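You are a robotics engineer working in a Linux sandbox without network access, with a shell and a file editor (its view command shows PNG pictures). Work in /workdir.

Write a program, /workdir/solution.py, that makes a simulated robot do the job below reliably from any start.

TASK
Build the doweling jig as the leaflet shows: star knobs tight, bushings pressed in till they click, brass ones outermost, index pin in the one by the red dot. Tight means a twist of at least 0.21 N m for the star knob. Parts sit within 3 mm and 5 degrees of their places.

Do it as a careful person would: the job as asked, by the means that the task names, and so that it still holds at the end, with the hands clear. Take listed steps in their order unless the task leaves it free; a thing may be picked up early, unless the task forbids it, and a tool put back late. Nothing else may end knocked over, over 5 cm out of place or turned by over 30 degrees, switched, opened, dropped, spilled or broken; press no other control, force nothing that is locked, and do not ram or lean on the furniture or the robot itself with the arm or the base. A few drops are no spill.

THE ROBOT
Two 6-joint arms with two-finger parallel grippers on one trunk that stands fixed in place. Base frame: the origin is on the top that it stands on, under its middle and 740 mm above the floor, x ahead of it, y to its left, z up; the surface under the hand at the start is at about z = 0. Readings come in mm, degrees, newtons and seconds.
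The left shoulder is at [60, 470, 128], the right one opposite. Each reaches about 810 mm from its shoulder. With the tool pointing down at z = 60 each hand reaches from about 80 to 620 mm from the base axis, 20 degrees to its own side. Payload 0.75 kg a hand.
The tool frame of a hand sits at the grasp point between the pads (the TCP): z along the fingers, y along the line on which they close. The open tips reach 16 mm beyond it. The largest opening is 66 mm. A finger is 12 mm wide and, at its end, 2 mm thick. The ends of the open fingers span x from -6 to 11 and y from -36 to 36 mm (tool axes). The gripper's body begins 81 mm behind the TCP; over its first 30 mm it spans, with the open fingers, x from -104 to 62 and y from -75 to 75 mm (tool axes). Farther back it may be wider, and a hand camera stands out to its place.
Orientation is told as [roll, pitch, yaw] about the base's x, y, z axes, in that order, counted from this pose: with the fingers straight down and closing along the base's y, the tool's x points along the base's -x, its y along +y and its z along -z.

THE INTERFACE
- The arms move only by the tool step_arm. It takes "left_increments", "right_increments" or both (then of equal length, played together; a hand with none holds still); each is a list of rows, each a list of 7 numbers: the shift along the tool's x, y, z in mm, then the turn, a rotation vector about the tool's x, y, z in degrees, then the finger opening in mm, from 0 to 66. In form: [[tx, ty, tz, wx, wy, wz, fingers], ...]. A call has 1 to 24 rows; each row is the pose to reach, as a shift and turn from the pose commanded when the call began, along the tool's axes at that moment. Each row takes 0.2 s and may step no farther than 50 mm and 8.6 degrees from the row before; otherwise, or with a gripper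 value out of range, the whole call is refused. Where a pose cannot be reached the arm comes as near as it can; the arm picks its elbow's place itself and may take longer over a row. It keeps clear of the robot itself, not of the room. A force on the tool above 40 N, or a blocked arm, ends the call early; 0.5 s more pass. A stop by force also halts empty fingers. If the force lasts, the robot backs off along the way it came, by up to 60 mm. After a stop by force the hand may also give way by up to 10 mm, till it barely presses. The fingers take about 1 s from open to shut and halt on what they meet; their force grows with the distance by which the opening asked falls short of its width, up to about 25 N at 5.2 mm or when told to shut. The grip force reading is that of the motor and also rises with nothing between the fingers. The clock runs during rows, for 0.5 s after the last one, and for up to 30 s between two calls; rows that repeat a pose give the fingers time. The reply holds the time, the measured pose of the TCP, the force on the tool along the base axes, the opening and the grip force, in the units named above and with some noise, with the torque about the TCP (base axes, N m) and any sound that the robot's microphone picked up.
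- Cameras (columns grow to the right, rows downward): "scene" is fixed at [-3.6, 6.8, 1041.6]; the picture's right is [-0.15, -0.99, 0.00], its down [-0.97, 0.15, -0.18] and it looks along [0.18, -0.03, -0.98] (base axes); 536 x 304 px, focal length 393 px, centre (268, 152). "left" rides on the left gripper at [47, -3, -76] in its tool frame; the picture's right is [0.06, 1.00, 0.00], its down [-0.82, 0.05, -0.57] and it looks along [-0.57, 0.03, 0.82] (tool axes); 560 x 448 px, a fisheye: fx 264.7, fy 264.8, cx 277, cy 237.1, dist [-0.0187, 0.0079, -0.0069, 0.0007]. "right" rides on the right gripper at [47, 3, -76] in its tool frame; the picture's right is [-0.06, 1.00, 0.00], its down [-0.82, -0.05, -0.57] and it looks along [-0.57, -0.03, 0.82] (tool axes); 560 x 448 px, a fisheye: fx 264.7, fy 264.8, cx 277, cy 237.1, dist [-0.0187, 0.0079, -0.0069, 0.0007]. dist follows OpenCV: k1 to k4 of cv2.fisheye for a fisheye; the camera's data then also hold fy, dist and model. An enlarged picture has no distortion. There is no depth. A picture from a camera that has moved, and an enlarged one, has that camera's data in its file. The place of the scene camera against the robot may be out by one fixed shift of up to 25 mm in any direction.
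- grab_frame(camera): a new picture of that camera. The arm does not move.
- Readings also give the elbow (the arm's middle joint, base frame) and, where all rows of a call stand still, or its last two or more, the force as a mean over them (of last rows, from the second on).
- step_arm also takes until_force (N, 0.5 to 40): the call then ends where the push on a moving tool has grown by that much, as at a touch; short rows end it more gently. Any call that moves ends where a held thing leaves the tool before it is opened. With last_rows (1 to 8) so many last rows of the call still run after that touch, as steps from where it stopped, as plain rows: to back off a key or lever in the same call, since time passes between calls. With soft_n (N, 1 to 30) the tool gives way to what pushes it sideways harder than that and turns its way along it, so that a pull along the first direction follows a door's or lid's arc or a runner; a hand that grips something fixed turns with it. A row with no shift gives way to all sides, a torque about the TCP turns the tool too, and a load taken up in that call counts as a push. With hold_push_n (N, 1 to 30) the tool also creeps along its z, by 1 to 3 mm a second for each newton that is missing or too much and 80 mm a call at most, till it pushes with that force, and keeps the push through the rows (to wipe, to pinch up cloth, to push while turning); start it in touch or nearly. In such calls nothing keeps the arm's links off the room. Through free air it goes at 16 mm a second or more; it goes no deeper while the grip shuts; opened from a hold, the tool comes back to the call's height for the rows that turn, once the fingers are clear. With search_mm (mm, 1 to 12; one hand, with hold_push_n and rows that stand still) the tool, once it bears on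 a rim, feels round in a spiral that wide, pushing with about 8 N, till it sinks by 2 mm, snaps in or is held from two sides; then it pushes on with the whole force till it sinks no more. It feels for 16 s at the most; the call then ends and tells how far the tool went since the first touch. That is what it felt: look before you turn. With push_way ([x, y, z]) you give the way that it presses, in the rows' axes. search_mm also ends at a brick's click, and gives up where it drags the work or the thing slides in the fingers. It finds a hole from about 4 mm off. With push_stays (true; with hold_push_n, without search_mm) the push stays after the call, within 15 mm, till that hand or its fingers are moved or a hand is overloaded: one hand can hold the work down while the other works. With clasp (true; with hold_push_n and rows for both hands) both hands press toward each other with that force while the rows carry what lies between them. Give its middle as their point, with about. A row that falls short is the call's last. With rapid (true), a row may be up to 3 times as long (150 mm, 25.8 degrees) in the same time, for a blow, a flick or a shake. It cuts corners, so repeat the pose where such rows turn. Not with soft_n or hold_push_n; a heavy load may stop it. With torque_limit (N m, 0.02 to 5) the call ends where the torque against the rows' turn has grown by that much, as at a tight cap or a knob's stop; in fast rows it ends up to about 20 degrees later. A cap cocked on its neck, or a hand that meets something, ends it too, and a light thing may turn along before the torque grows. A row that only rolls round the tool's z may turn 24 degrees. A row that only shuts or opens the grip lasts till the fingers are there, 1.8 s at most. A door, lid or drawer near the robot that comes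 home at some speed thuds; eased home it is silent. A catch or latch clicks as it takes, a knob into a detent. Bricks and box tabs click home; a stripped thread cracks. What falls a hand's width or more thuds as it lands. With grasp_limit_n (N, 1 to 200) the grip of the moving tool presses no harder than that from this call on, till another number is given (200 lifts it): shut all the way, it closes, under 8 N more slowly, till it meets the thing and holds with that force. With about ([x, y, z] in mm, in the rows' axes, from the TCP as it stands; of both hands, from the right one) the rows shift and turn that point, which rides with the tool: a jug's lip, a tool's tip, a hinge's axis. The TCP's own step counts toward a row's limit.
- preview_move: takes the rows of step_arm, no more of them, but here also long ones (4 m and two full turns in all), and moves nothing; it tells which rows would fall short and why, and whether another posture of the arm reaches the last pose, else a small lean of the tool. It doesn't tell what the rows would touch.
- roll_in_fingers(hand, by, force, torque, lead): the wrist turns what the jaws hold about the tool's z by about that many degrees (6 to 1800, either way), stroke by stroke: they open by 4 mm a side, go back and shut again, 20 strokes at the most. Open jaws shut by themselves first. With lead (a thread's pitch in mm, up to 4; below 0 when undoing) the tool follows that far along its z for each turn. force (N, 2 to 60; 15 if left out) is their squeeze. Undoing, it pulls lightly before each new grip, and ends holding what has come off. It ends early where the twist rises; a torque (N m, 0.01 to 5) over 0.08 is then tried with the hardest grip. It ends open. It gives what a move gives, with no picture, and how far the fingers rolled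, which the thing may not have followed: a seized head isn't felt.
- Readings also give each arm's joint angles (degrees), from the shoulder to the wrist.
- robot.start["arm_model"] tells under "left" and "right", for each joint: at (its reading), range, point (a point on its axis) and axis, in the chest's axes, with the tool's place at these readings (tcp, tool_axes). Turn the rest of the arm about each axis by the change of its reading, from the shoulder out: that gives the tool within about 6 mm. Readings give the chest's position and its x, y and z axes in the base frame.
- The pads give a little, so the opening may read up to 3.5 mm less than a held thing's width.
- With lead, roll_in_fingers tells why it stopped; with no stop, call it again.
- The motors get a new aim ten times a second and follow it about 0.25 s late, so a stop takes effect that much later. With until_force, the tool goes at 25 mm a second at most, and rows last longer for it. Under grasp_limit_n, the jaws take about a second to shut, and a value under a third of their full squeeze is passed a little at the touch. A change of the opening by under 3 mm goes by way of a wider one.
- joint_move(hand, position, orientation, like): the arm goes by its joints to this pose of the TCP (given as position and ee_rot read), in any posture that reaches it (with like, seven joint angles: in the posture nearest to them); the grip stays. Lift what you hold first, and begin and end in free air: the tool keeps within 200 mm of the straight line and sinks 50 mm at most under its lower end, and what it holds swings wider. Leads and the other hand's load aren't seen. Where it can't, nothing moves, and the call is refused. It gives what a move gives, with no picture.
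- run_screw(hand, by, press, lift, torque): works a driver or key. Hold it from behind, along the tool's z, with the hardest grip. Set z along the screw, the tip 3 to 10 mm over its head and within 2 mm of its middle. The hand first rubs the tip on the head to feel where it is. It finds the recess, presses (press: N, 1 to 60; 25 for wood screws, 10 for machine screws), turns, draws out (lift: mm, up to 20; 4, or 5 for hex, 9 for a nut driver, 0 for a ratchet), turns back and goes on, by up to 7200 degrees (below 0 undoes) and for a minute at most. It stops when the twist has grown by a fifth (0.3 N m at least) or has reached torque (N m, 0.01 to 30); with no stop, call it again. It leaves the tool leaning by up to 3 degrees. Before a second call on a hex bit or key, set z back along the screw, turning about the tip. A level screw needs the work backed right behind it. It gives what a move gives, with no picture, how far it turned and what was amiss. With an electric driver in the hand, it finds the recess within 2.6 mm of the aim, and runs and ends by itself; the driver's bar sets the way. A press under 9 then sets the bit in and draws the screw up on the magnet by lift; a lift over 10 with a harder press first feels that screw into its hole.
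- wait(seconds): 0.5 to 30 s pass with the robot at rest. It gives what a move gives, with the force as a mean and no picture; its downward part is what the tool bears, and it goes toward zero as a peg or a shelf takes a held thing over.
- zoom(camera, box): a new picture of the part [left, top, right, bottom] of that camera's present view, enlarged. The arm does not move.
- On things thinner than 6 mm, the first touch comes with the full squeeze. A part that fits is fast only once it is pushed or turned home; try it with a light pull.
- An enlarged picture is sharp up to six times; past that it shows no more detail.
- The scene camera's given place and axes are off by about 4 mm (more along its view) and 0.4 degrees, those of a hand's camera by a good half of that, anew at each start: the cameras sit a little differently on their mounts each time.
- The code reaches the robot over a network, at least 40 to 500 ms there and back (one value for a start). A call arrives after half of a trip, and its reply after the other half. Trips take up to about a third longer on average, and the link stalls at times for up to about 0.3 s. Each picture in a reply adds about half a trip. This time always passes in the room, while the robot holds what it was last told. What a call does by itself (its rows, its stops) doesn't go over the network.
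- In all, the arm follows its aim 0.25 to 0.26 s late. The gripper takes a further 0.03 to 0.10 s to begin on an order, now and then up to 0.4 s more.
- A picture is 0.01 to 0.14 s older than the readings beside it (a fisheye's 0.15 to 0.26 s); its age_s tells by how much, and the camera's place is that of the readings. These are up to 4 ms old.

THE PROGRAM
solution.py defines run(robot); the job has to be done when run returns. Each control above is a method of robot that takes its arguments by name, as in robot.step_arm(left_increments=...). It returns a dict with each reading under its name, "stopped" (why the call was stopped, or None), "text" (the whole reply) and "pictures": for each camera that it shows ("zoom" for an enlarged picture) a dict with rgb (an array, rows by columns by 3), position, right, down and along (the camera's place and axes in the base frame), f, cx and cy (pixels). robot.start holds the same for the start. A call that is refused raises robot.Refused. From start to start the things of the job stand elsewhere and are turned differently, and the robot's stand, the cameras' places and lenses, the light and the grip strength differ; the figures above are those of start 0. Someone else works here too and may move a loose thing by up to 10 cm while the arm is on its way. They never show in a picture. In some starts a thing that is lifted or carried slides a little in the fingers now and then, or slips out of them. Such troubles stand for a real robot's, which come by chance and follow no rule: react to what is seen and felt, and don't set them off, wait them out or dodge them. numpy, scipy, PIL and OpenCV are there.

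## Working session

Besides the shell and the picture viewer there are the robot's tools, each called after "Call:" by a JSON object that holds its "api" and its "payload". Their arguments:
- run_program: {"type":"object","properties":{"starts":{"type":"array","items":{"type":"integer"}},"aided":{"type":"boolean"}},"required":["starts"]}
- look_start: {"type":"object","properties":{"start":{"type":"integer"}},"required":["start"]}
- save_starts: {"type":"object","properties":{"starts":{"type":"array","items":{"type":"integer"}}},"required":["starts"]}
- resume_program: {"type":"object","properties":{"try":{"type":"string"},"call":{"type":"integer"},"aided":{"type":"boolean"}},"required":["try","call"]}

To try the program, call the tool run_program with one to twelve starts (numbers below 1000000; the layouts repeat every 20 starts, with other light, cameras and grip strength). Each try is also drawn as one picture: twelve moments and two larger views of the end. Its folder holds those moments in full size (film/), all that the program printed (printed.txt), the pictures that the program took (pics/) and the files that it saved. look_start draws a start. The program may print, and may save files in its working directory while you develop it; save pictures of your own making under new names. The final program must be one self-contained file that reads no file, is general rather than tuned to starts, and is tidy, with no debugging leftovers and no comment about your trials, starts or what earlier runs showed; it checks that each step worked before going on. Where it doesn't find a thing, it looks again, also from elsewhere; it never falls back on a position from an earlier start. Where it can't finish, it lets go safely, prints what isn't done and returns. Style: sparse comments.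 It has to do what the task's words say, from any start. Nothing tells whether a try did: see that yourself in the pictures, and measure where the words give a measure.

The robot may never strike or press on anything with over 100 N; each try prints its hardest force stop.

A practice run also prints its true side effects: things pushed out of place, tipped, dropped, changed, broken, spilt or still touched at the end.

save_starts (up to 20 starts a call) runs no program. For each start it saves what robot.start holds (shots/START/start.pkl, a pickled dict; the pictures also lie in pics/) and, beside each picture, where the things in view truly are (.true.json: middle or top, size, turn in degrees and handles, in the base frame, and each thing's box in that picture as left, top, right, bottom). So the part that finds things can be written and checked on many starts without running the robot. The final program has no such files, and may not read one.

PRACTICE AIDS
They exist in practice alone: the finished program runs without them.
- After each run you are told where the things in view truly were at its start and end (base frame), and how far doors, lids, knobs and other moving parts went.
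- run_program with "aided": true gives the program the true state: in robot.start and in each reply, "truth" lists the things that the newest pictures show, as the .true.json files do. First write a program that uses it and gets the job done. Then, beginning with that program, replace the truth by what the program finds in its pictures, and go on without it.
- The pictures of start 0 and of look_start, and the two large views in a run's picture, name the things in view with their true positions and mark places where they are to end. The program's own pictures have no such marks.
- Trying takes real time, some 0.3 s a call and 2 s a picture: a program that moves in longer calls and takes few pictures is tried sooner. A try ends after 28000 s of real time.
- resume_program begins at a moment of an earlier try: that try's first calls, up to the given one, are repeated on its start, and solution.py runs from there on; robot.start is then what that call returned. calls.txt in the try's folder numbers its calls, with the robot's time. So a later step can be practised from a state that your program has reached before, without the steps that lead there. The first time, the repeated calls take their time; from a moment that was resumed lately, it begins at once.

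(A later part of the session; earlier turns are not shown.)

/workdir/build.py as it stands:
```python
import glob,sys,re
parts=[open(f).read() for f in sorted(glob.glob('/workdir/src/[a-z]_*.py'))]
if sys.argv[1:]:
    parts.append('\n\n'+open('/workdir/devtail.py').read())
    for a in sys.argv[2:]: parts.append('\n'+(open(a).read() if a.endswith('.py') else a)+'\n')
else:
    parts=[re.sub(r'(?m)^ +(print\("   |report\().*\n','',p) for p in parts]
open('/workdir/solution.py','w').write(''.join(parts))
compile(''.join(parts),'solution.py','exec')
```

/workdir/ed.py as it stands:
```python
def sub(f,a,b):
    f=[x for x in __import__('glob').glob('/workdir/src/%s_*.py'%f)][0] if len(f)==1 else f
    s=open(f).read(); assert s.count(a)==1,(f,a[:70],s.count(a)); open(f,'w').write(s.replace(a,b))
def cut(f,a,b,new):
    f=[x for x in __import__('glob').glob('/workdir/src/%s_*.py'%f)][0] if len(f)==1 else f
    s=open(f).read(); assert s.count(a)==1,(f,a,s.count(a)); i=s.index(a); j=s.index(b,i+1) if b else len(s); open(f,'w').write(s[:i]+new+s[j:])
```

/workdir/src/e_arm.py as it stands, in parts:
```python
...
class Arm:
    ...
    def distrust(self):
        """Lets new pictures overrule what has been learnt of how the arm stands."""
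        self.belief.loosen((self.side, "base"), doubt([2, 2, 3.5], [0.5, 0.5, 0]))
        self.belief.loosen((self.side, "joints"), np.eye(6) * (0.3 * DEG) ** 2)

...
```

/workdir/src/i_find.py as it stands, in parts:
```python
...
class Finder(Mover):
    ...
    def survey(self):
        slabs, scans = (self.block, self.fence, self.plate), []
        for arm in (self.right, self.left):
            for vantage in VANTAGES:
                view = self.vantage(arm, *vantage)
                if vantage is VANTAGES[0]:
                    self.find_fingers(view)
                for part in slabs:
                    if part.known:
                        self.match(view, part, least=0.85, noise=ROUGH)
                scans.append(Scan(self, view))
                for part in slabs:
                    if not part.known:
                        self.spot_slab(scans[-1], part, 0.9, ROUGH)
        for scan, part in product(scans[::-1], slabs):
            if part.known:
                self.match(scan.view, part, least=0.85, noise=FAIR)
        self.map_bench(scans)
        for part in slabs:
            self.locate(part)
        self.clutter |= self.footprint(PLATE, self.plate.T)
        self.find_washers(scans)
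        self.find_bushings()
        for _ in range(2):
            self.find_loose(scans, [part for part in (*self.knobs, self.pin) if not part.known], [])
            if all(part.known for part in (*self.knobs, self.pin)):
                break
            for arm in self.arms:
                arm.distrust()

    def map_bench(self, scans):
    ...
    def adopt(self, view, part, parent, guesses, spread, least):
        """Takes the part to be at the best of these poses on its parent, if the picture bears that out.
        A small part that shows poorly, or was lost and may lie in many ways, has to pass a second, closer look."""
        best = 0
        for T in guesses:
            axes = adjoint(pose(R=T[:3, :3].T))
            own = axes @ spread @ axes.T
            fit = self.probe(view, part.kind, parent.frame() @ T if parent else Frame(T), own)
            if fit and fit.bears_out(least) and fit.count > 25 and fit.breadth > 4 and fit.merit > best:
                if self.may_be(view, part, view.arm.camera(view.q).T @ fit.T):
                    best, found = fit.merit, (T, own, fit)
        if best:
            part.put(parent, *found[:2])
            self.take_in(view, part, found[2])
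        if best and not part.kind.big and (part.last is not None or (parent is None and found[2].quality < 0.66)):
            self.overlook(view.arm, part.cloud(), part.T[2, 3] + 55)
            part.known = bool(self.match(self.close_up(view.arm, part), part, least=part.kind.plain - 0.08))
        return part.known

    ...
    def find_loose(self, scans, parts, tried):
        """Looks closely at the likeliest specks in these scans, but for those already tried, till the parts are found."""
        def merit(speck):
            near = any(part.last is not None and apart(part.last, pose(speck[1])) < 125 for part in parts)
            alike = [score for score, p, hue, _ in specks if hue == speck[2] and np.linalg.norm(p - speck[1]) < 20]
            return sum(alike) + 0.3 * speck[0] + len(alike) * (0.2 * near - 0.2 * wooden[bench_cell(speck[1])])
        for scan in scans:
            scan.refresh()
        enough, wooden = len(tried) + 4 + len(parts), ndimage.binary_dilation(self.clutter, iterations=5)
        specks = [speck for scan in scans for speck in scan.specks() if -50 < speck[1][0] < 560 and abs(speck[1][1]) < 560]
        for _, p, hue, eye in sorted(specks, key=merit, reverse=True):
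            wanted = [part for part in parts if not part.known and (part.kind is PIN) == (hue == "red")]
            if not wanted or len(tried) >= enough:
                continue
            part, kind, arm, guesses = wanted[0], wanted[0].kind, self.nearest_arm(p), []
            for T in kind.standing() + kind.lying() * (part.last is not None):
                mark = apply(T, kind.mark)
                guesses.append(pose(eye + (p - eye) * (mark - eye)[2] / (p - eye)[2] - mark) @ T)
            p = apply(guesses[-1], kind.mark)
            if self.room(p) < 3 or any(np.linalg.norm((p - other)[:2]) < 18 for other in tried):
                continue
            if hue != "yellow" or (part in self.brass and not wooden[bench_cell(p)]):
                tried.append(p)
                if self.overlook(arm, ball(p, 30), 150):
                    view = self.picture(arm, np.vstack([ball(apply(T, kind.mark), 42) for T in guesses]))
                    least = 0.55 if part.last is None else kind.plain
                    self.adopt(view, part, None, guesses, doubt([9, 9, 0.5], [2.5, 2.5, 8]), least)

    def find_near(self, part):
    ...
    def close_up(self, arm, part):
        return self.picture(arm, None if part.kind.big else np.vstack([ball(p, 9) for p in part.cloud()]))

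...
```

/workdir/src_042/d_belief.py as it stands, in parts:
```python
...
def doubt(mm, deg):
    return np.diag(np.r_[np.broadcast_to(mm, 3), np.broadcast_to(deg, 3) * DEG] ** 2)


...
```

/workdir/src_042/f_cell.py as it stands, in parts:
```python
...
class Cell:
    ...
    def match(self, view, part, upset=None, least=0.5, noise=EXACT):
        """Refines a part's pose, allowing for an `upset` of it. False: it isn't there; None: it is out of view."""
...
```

```bash
cd /workdir; python - <<'E'
from ed import *
sub('i','''        for _ in range(2):
            self.find_loose(scans, [part for part in (*self.knobs, self.pin) if not part.known], [])
            if all(part.known for part in (*self.knobs, self.pin)):
                break
            for arm in self.arms:
                arm.distrust()
''','''        self.find_loose(scans, [part for part in (*self.knobs, self.pin) if not part.known], [])
''')
sub('i','''                    least = 0.55 if part.last is None else kind.plain
                    self.adopt(view, part, None, guesses, doubt([9, 9, 0.5], [2.5, 2.5, 8]), least)
''','''                    least, mm = (0.55, 6) if part.last is None else (kind.plain, 0.5)
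                    self.adopt(view, part, None, guesses, doubt([9, 9, mm], [2.5, 2.5, 8]), least)
''')
sub('i','''            part.known = bool(self.match(self.close_up(view.arm, part), part, least=part.kind.plain - 0.08))
''','''            upset = found[1] if part.last is None else None
            part.known = bool(self.match(self.close_up(view.arm, part), part, upset, part.kind.plain - 0.08))
''')
E
python build.py dev UNTIL=7; grep -n "fell short" -B6 -A6 runs/044_start253/detail.txt | cut -c1-170; sed -n '/#29[0-9] aimed/,/#330/p' runs/044_start249/detail.txt | cut -c1-170 | head -50; sed -n '/== step 1/,/== step 2/p' runs/044_start251/detail.txt | cut -c1-170
```

```text
138-  #95 down [-0.3 -0.4 -0.7] [-0.4  0.8 -0.1] F [  8.7 -13.9  -1.5] w 21.4
139-  #98 match plate ok  q0.83 n332 s0 b62 / q0.84 n331 s0 b63 [-0.2  0.1 -0.1]
140-  #99 match washer ok  q0.81 n200 s10 b69 [-0.4  0.6 -1.2]
141- == step 4 fit_washer call 99 t 209
142-  #101 match washer ok  q0.85 n276 s3 b107 / q0.84 n276 s2 b105 [ 0.4 -0.1  0.5]
143-  #109 match washer ok  q0.85 n263 s0 b78 / q0.85 n263 s0 b77 [-0.2 -0.2  0.3] grip [2.9 0.1 9.8] tilt 0.5
144:Trying again: the left arm fell short of [117. -80.  90.].
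145-  #114 match plate ok  q0.88 n183 s0 b37 [-0.  -0.1 -0.2]
146-  #116 match washer ok  q0.91 n226 s0 b69 [-0.   0.   0.1] grip [2.9 0.1 9.7] tilt 0.5
147-  #116 match plate ok  q0.88 n301 s2 b116 [ 0.1  0.  -0.2]
148-  #118 aimed [-0.2 -0.3  2.6] [ 0.5 -0.5 -0. ] F [ 0.6 -5.2  0.5] w 21.4
149-  #119 dipped [-0.1  0.7 -8. ] [-0.2  0.1 -0. ] F [-1.3  9.1  2.5] w 21.4
150-  #120 down [ 0.3  0.6 -1.5] [-0.3  0.  -0. ] F [ 0.1  0.5 -5.5] w 21.4
  #297 aimed [0.5 1.5 9.8] [ 0.3 -1.  -0.1] F [-4.4 -9.  -2.4] w 16.0
  #298 step_arm: head pan, tilt: [4.1, 61.4]
  #298 dipped [0.1 1.3 0.3] [ 0.3 -0.2 -0.2] F [-0.5 -1.8  7.6] w 16.0
  #299 step_arm: head pan, tilt: [4.1, 61.4]
  #299 wiggled [ 0.2  0.2 -0.1] [ 0.4  0.1 -0. ] F [-0.7 -1.6  7.9] w 16.0
  #300 step_arm: head pan, tilt: [4.1, 61.4]
  #300 wiggled [-0.1 -1.3 -1.1] [0.3 0.6 0.3] F [-3.  -5.5  6.3] w 16.0
Trying again: the steel bushing did not go in.
  #301 wait: head pan, tilt: [4.1, 61.4]
  #302 step_arm: head pan, tilt: [4.1, 61.4]
  #303 step_arm: head pan, tilt: [4.1, 61.4]
  #304 match plate ok  q0.96 n281 s0 b73 [ 0.2  0.1 -0.1]
  #305 step_arm: head pan, tilt: [4.1, 61.4]
  #306 match steel bushing ok  q0.59 n221 s10 b47 / q0.92 n208 s2 b75 [-0.3 -0.9  0.6] grip [ 4.7 -0.   6.5] tilt 10.9
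Trying again: the steel bushing has slid in the fingers.
  #307 wait: head pan, tilt: [4.1, 61.4]
  #308 step_arm: head pan, tilt: [4.1, 61.4]
  #309 step_arm: head pan, tilt: [4.1, 61.4]
  #310 match plate ok  q0.81 n258 s0 b58 / q0.81 n258 s0 b58 [-0.1 -0.  -0. ]
  #311 step_arm: head pan, tilt: [4.1, 61.4]
  #312 match steel bushing ok  q0.91 n215 s0 b78 [-0.  0.  0.] grip [ 4.7 -0.   6.5] tilt 10.8
  #312 match plate ok  q0.98 n180 s1 b18 [-0.   0.1  0.1]
  #313 step_arm: head pan, tilt: [4.1, 61.4]
  #314 step_arm: head pan, tilt: [4.1, 61.4]
  #315 step_arm: head pan, tilt: [4.1, 61.4]
  #315 aimed [0.8 1.1 8.4] [ 0.2 -0.8 -0.1] F [ 1.1  0.5 -0.7] w 16.0
  #316 step_arm: head pan, tilt: [4.1, 61.4]
  #316 dipped [ 0.2 -0.9 -6.6] [ 0.2  0.9 -0. ] F [-0.2 -0.5  2.4] w 16.0
  #317 step_arm: head pan, tilt: [4.1, 61.4]
  #317 push 0 [ 0.4 -0.3  1.9] [0.2 0.3 0.2] F [ 9.1 22.8  0.1] w 16.0
  #318 step_arm: head pan, tilt: [4.1, 61.4]
  #318 push 6 [ 0.3 -0.2  2. ] [0.2 0.2 0.1] F [ -4.8 -11.4  -2.5] w 16.0
  #319 step_arm: head pan, tilt: [4.1, 61.4]
  #319 push 12 [ 0.3 -0.3  1.9] [0.2 0.2 0.1] F [ 5.2 12.4  7.2] w 16.0
  #320 step_arm: head pan, tilt: [4.1, 61.4]
  #320 push 20 [ 0.3 -0.3  1.9] [0.1 0.  0.2] F [ 2.8 10.6  8.7] w 16.0
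  #321 step_arm: head pan, tilt: [4.1, 61.4]
  #321 push 26 [ 0.1 -0.2  1.7] [-0.1 -0.1  0.1] F [ 2.1  4.8 27.8] w 16.0
   click 0
Trying again: the steel bushing did not click.
  #322 wait: head pan, tilt: [4.1, 61.4]
  #323 step_arm: head pan, tilt: [4.1, 61.4]
  #324 step_arm: head pan, tilt: [4.1, 61.4]
  #325 step_arm: head pan, tilt: [4.1, 61.4]
  #326 step_arm: head pan, tilt: [4.1, 61.4]
  #327 step_arm: head pan, tilt: [4.1, 61.4]
  #328 match plate ok  q0.98 n131 s1 b20 [0.5 0.4 0. ]
  #329 match steel bushing ok  q0.89 n303 s1 b126 [ 0.2 -0.1 -1.3]
  #330 step_arm: head pan, tilt: [4.1, 61.4]
 == step 1 lay_fence call 45 t 99
  #48 match fence ok  q0.87 n182 s2 b22 / q0.87 n182 s2 b22 [ 0.1  0.4 -0.5]
  #48 trial fence q0.54 n133 s3 b7
  #48 trial fence q0.56 n161 s2 b7
  #48 trial fence q0.70 n180 s10 b14
  #48 trial fence q0.86 n182 s13 b22
  #48 trial fence q0.45 n201 s1 b13
  #48 trial fence q0.47 n186 s2 b14
  #55 match fence BAD q0.46 n220 s12 b14 / q0.85 n202 s36 b26 [0. 0. 0.] grip [ 3.2  0.1 -4.8] tilt 0.3
  #55 match fence ok  q0.46 n220 s12 b14 / q0.84 n202 s7 b26 [ -0.4   0.1 -15.9] grip [ 3.5  0.3 11.1] tilt 0.4
Trying again: the fence sits badly in the fingers.
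  #59 match fence ok  q0.93 n203 s1 b32 [ 0.3  0.1 -0.2] grip [ 3.2  0.3 11.3] tilt 0.5
  #64 match fence ok  q0.91 n164 s1 b22 [ 0.  -0.  -0.4]
  #66 match fence ok  q0.94 n184 s1 b27 [-0.2  0.2 -0.2]
  #66 trial fence q0.56 n121 s2 b9
  #66 trial fence q0.52 n152 s1 b7
  #66 trial fence q0.67 n178 s0 b13
  #66 trial fence q0.77 n186 s6 b18
  #66 trial fence q0.40 n206 s0 b8
  #66 trial fence q0.43 n201 s3 b16
  #71 match fence ok  q0.82 n222 s0 b30 / q0.83 n223 s0 b31 [0.1 0.1 0.2] grip [ 3.2  0.3 -5.6] tilt 0.5
  #73 match fence ok  q0.86 n221 s0 b32 / q0.87 n223 s0 b33 [-0.2  0.1  0.1] grip [ 3.4  0.3 -5.7] tilt 0.5
  #78 match fence ok  q0.87 n178 s0 b22 / q0.87 n179 s0 b23 [-0.  -0.3 -0. ]
 == step 2 fit_plate call 78 t 164
 == step 10 fit_bushing call 326 t 646
  #328 match bushing block ok  q1.00 n104 s3 b16 [-0.2  0.4 -0.3]
  #329 match steel bushing ok  q0.96 n248 s0 b109 [ 0.1 -0.2  0. ]
  #336 match steel bushing ok  q0.72 n337 s0 b87 / q0.72 n336 s0 b87 [-0.6  0.4  0.1] grip [5.1 0.1 8.9] tilt 0.3
  #338 match plate ok  q0.97 n242 s1 b45 [ 0.  -0.5 -0.3]
  #340 match steel bushing ok  q0.89 n246 s1 b88 [-0.  -0.1  0.1] grip [5.1 0.1 8.8] tilt 0.3
  #340 match plate ok  q0.98 n177 s2 b18 [-0.1  0.3  0.2]
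  #340 aimed [0.3 0.8 4.3] [-0.2 -0.7 -0.3] F [0.8 2.4 3.6] w 15.9
  #341 dipped [-0.3  0.  -4. ] [-0.1  0.3 -0.3] F [-2.5 -5.6  2.7] w 15.9
  #342 push 0 [0.1 0.1 4.7] [-0.  -0.   0.2] F [3.5 5.2 2.5] w 15.9
  #343 step_arm: heard: snap
  #343 push 6 [-0.1 -0.3  0.9] [-0.   0.3  0. ] F [ 1.2  2.8 14.1] w 15.9
   click 1
 == step 11 fit_bushing call 345 t 676
  #347 match bushing block ok  q1.00 n171 s1 b28 [-0.3  0.4 -0.1]
  #348 match brass bushing ok  q0.90 n248 s0 b104 [ 0.2 -0.2 -0. ]
  #353 match brass bushing ok  q0.80 n342 s1 b106 / q0.80 n342 s1 b105 [-0.8  0.6  0. ] grip [4.  0.1 9.3] tilt 0.4
  #355 match plate ok  q0.92 n171 s0 b19 [ 0.1  0.  -0.2]
  #357 match brass bushing ok  q0.88 n253 s1 b94 / q0.86 n253 s0 b91 [-0.  -0.   0.1] grip [4.1 0.1 9.2] tilt 0.3
  #357 match plate ok  q0.89 n167 s1 b17 [-0.2 -0.3 -0.1]
  #359 aimed [0.1 1.2 7.3] [ 0.  -0.1  0.1] F [-0.9 -1.5  0.2] w 15.9
  #360 dipped [ 0.3  0.2 -4.1] [0.3 0.7 0.1] F [0.4 1.1 3.9] w 15.9
  #361 push 0 [0.  0.2 2.1] [-0.   0.1 -0. ] F [ 8.6 16.8 -2.5] w 15.9
  #362 step_arm: heard: snap
  #362 push 6 [ 0.  -0.1  0.8] [-0.   0.  -0.1] F [ 2.9  4.8 15.8] w 15.9
   click 1
 == step 12 fit_bushing call 364 t 707
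  #366 match bushing block ok  q1.00 n83 s1 b24 [-0.1  0.4 -0.1]
  #367 match brass bushing ok  q0.89 n253 s0 b104 [-0.1  0.1  0. ]
  #372 match brass bushing ok  q0.79 n339 s1 b100 / q0.79 n339 s1 b100 [ 0.4 -0.6 -0.2] grip [4.4 0.1 9. ] tilt 0.2
  #374 match plate ok  q0.93 n191 s0 b25 [ 0.3  0.3 -0.2]
  #376 match brass bushing ok  q0.88 n228 s0 b81 [-0.  -0.   0.1] grip [4.5 0.1 8.9] tilt 0.1
  #376 match plate ok  q0.89 n165 s0 b19 [ 0.1 -0.1 -0.1]
  #378 aimed [-0.4  0.9  4. ] [-0.3 -0.6  0.2] F [-1.6 -4.9 -2.7] w 15.9
  #379 dipped [-0.2  2.   0.8] [-0.3 -0.6  0.1] F [-0.1 -2.   9.7] w 15.9
  #380 wiggled [-0.4 -1.8 -6.3] [-0.3  0.6 -0.1] F [-0.6 -0.4  1.8] w 15.9
  #381 push 0 [-0.2 -0.6  3. ] [-0.1  0.2 -0.1] F [1.7 5.6 2.6] w 15.9
  #382 step_arm: heard: snap
  #382 push 6 [-0.4 -0.8  0.7] [-0.1  0.2 -0.1] F [-0.8 -0.7 14.1] w 15.9
   click 1
 == step 13 fit_loose call 384 t 743
  #386 match index pin ok  q0.87 n253 s11 b77 / q0.87 n251 s11 b77 [-0.1 -0.1  0.3]
  #392 match index pin ok  q0.88 n237 s1 b92 [-0.7  1.1 -0.5] grip [3.7 0.  1.8] tilt 0.6
  #394 match plate ok  q0.95 n180 s1 b25 [-0.3 -0.1 -0.3]
  #396 match index pin ok  q0.89 n156 s0 b60 [-0.  0.  0.] grip [3.7 0.  1.8] tilt 0.6
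  #396 match plate ok  q1.00 n161 s4 b18 [-0.1 -0.2  0.3]
  #397 aimed [-0.1  1.8  9.4] [-0.1 -0.7  0.2] F [ -2.1 -12.5  -2.9] w 13.5
  #398 dipped [-0.1 -0.8 -8.3] [-0.5  1.1  0.2] F [ -3.6 -14.1  -1.5] w 13.5
  #399 down [-0.2  0.3 -0.3] [-0.5  0.9  0.3] F [ 0.9  2.7 -0.2] w 13.5
  #402 match plate ok  q0.96 n183 s0 b24 [-0.   0.1 -0. ]
  #403 match index pin ok  q0.90 n134 s4 b43 [-0.1 -0.7  0.4]
The jig is built.
sim 778 s real 1226 s cpu 87 s
```

Call:
{"api": "resume_program", "payload": {"try": "044_start258", "call": 1}}

```text
start 258: the program ran to its end; ended at 2 s after 0 calls; force stops 0; side effects: none; picture: runs/045_start258/film.png
truly, at the start (base frame, mm): beech jig fence middle [259.0, -19.0, 26.0], turned -117.0 degrees; drilled jig plate middle [274.0, 311.0, 15.0], turned -73.0 degrees; index pin middle [322.0, -179.0, 24.0], turned 81.0 degrees; thick washer middle [140.0, 305.0, 24.0], turned -90.0 degrees; thick washer middle [140.0, 255.0, 24.0], turned -90.0 degrees; brass drill bushing middle [238.0, -197.0, 35.0], turned -90.0 degrees; steel drill bushing middle [186.0, -196.0, 35.0], turned -90.0 degrees; steel drill bushing middle [185.0, -346.0, 35.0], turned -90.0 degrees; steel drill bushing middle [238.0, -247.0, 35.0], turned -90.0 degrees; steel drill bushing middle [186.0, -296.0, 35.0], turned -90.0 degrees; brass drill bushing middle [186.0, -246.0, 35.0], turned -90.0 degrees; star knob middle [4.0, -187.0, 12.0], turned -19.0 degrees; star knob middle [106.0, -336.0, 12.0], turned -82.0 degrees; small primed panel middle [289.0, 750.0, 78.0], turned -90.0 degrees; small primed panel middle [220.0, 750.0, 78.0], turned -90.0 degrees; bushing block middle [212.0, -272.0, 18.0], turned -90.0 degrees
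truly, at the end (base frame, mm): beech jig fence middle [259.0, -19.0, 26.0], turned -117.0 degrees; drilled jig plate middle [274.0, 311.0, 15.0], turned -73.0 degrees; index pin middle [322.0, -179.0, 24.0], turned 81.0 degrees; thick washer middle [140.0, 305.0, 24.0], turned -90.0 degrees; thick washer middle [140.0, 255.0, 24.0], turned -90.0 degrees; brass drill bushing middle [238.0, -197.0, 35.0], turned -90.0 degrees; steel drill bushing middle [186.0, -196.0, 35.0], turned -90.0 degrees; steel drill bushing middle [185.0, -346.0, 35.0], turned -90.0 degrees; steel drill bushing middle [238.0, -247.0, 35.0], turned -90.0 degrees; steel drill bushing middle [186.0, -296.0, 35.0], turned -90.0 degrees; brass drill bushing middle [186.0, -246.0, 35.0], turned -90.0 degrees; star knob middle [4.0, -187.0, 12.0], turned -19.0 degrees; star knob middle [106.0, -336.0, 12.0], turned -82.0 degrees; bushing block middle [212.0, -272.0, 18.0], turned -90.0 degrees; small primed panel middle [289.0, 750.0, 78.0], turned -90.0 degrees; small primed panel middle [220.0, 750.0, 78.0], turned -90.0 degrees
#0 Traceback (most recent call last):
  File "solution.py", line 2325, in run
    _run(TAP)
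    ~~~~^^^^^
  File "solution.py", line 2207, in run
    job = Job(robot)
  File "solution.py", line 2311, in _in
    if not RESUME: return _init(self, robot)
                          ~~~~~^^^^^^^^^^^^^
  File "solution.py", line 1628, in __init__
    super().__init__(robot)
    ~~~~~~~~~~~~~~~~^^^^^^^
  File "solution.py", line 1342, in __init__
    super().__init__(robot)
    ~~~~~~~~~~~~~~~~^^^^^^^
  File "solution.py", line 1017, in __init__
    self.left, self.right = self.arms = [Arm(self, side) for side in ("left", "right")]
                                         ~~~^^^^^^^^^^^^
  File "solution.py", line 760, in __init__
    self.fisheye = View(start["pictures"][side])
                        ~~~~~~~~~~~~~~~~~^^^^^^
KeyError: 'left'

#0 sim 2 s real 0 s cpu 0 s
```

```bash
cd /workdir; python build.py dev RESUME="'/workdir/runs/044_start258/ck_53.pkl'" UNTIL=7
```

```text
(no output)
```

Call:
{"api": "resume_program", "payload": {"try": "044_start258", "call": 53}}

```text
start 258: the program ran to its end; ended at 775 s after 332 calls; force stops 0; side effects: none; picture: runs/046_start258/film.png
truly, at the start (base frame, mm): beech jig fence middle [259.0, -19.0, 26.0], turned -117.0 degrees; drilled jig plate middle [274.0, 311.0, 15.0], turned -73.0 degrees; index pin middle [322.0, -179.0, 24.0], turned 81.0 degrees; thick washer middle [140.0, 305.0, 24.0], turned -90.0 degrees; thick washer middle [140.0, 255.0, 24.0], turned -90.0 degrees; brass drill bushing middle [238.0, -197.0, 35.0], turned -90.0 degrees; steel drill bushing middle [186.0, -196.0, 35.0], turned -90.0 degrees; steel drill bushing middle [185.0, -346.0, 35.0], turned -90.0 degrees; steel drill bushing middle [238.0, -247.0, 35.0], turned -90.0 degrees; steel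 drill bushing middle [186.0, -296.0, 35.0], turned -90.0 degrees; brass drill bushing middle [186.0, -246.0, 35.0], turned -90.0 degrees; star knob middle [4.0, -187.0, 12.0], turned -19.0 degrees; star knob middle [106.0, -336.0, 12.0], turned -82.0 degrees; small primed panel middle [289.0, 750.0, 78.0], turned -90.0 degrees; small primed panel middle [220.0, 750.0, 78.0], turned -90.0 degrees; bushing block middle [212.0, -272.0, 18.0], turned -90.0 degrees
truly, at the end (base frame, mm): beech jig fence middle [226.0, -46.0, 26.0], turned -162.0 degrees; drilled jig plate middle [230.0, -57.0, 36.0], turned 18.0 degrees; index pin middle [322.0, -179.0, 24.0], turned 81.0 degrees; thick washer middle [124.0, -79.0, 44.0], turned -110.0 degrees; thick washer middle [328.0, -13.0, 44.0], turned -80.0 degrees; brass drill bushing middle [238.0, -197.0, 35.0], turned -90.0 degrees; steel drill bushing middle [186.0, -196.0, 35.0], turned -90.0 degrees; steel drill bushing middle [185.0, -346.0, 35.0], turned -90.0 degrees; steel drill bushing middle [238.0, -247.0, 35.0], turned -90.0 degrees; steel drill bushing middle [186.0, -296.0, 35.0], turned -90.0 degrees; brass drill bushing middle [186.0, -246.0, 35.0], turned -90.0 degrees; star knob middle [124.0, -80.0, 58.0], turned 30.0 degrees; star knob middle [329.0, -13.0, 58.0], turned 148.0 degrees; bushing block middle [212.0, -272.0, 18.0], turned -90.0 degrees
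#309 Trying again: the star knob is not where it was.
#384 Stopped: dev stop. Not done: steel bushing, steel bushing, steel bushing, steel bushing, brass bushing, brass bushing, index pin.
#385 sim 775 s real 1026 s cpu 78 s
```

```bash
cd /workdir; grep -B7 -A14 "not where it was" runs/046_start258/detail.txt | grep -v "q0.[0-3]" | cut -c1-170; python build.py; python lint.py; cp solution.py final_b.py; cp -r src src_046
```

```text
   step 0.28 [ 4.1  7.  19.7] [327.3  -6.8  67.1]
   step 0.32 [ 5.   7.4 18.1] [327.3  -6.8  67. ]
   step 0.37 [-1.8 -6.1 14.7] [327.3  -6.8  67. ]
   tight after 1716
  #307 match plate ok  q0.88 n186 s4 b75 [ 1.6 -1.2 -0.7]
 == step 6 fit_knob call 307 t 618
  #309 match star knob BAD q0.45 n257 s7 b56 / q0.49 n253 s8 b42 [0. 0. 0.]
Trying again: the star knob is not where it was.
  #313 trial star knob q0.51 n178 s10 b35
  #313 trial star knob q0.49 n173 s9 b33
  #313 trial star knob q0.59 n150 s6 b38
  #313 trial star knob q0.73 n163 s9 b55
  #313 trial star knob q0.82 n147 s8 b57
  #313 trial star knob q0.70 n166 s10 b51
  #315 match star knob ok  q0.73 n218 s2 b76 [0.4 0.  0.1]
  #317 match star knob ok  q0.79 n261 s2 b92 / q0.79 n261 s2 b92 [-0.1 -0.2 -0.1]
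  #322 match star knob ok  q0.89 n247 s0 b72 [ 0.2 -0.1  0. ] grip [0.3 0.1 0.5] tilt 0.1
  #324 match plate ok  q0.90 n256 s4 b80 [-0.3 -0.1 -0.7]
  #326 match star knob ok  q0.87 n205 s0 b61 / q0.87 n205 s0 b61 [ 0.   0.  -0.1] grip [0.2 0.1 0.6] tilt 0.1
  #326 match plate ok  q0.77 n84 s4 b21 [ 0.1 -0.2 -0.6]
  #327 aimed [0.7 1.  6.3] [ 0.2 -1.1  0.2] F [ 0.1  1.1 -2.5] w 28.8
  #328 dipped [ 0.6  0.5 -1.8] [-0.1 -0.3  0.2] F [-1.5 -6.7  2.9] w 28.8
unused global run
unused def run
unused def __matmul__
2200 lines, longest 130
```

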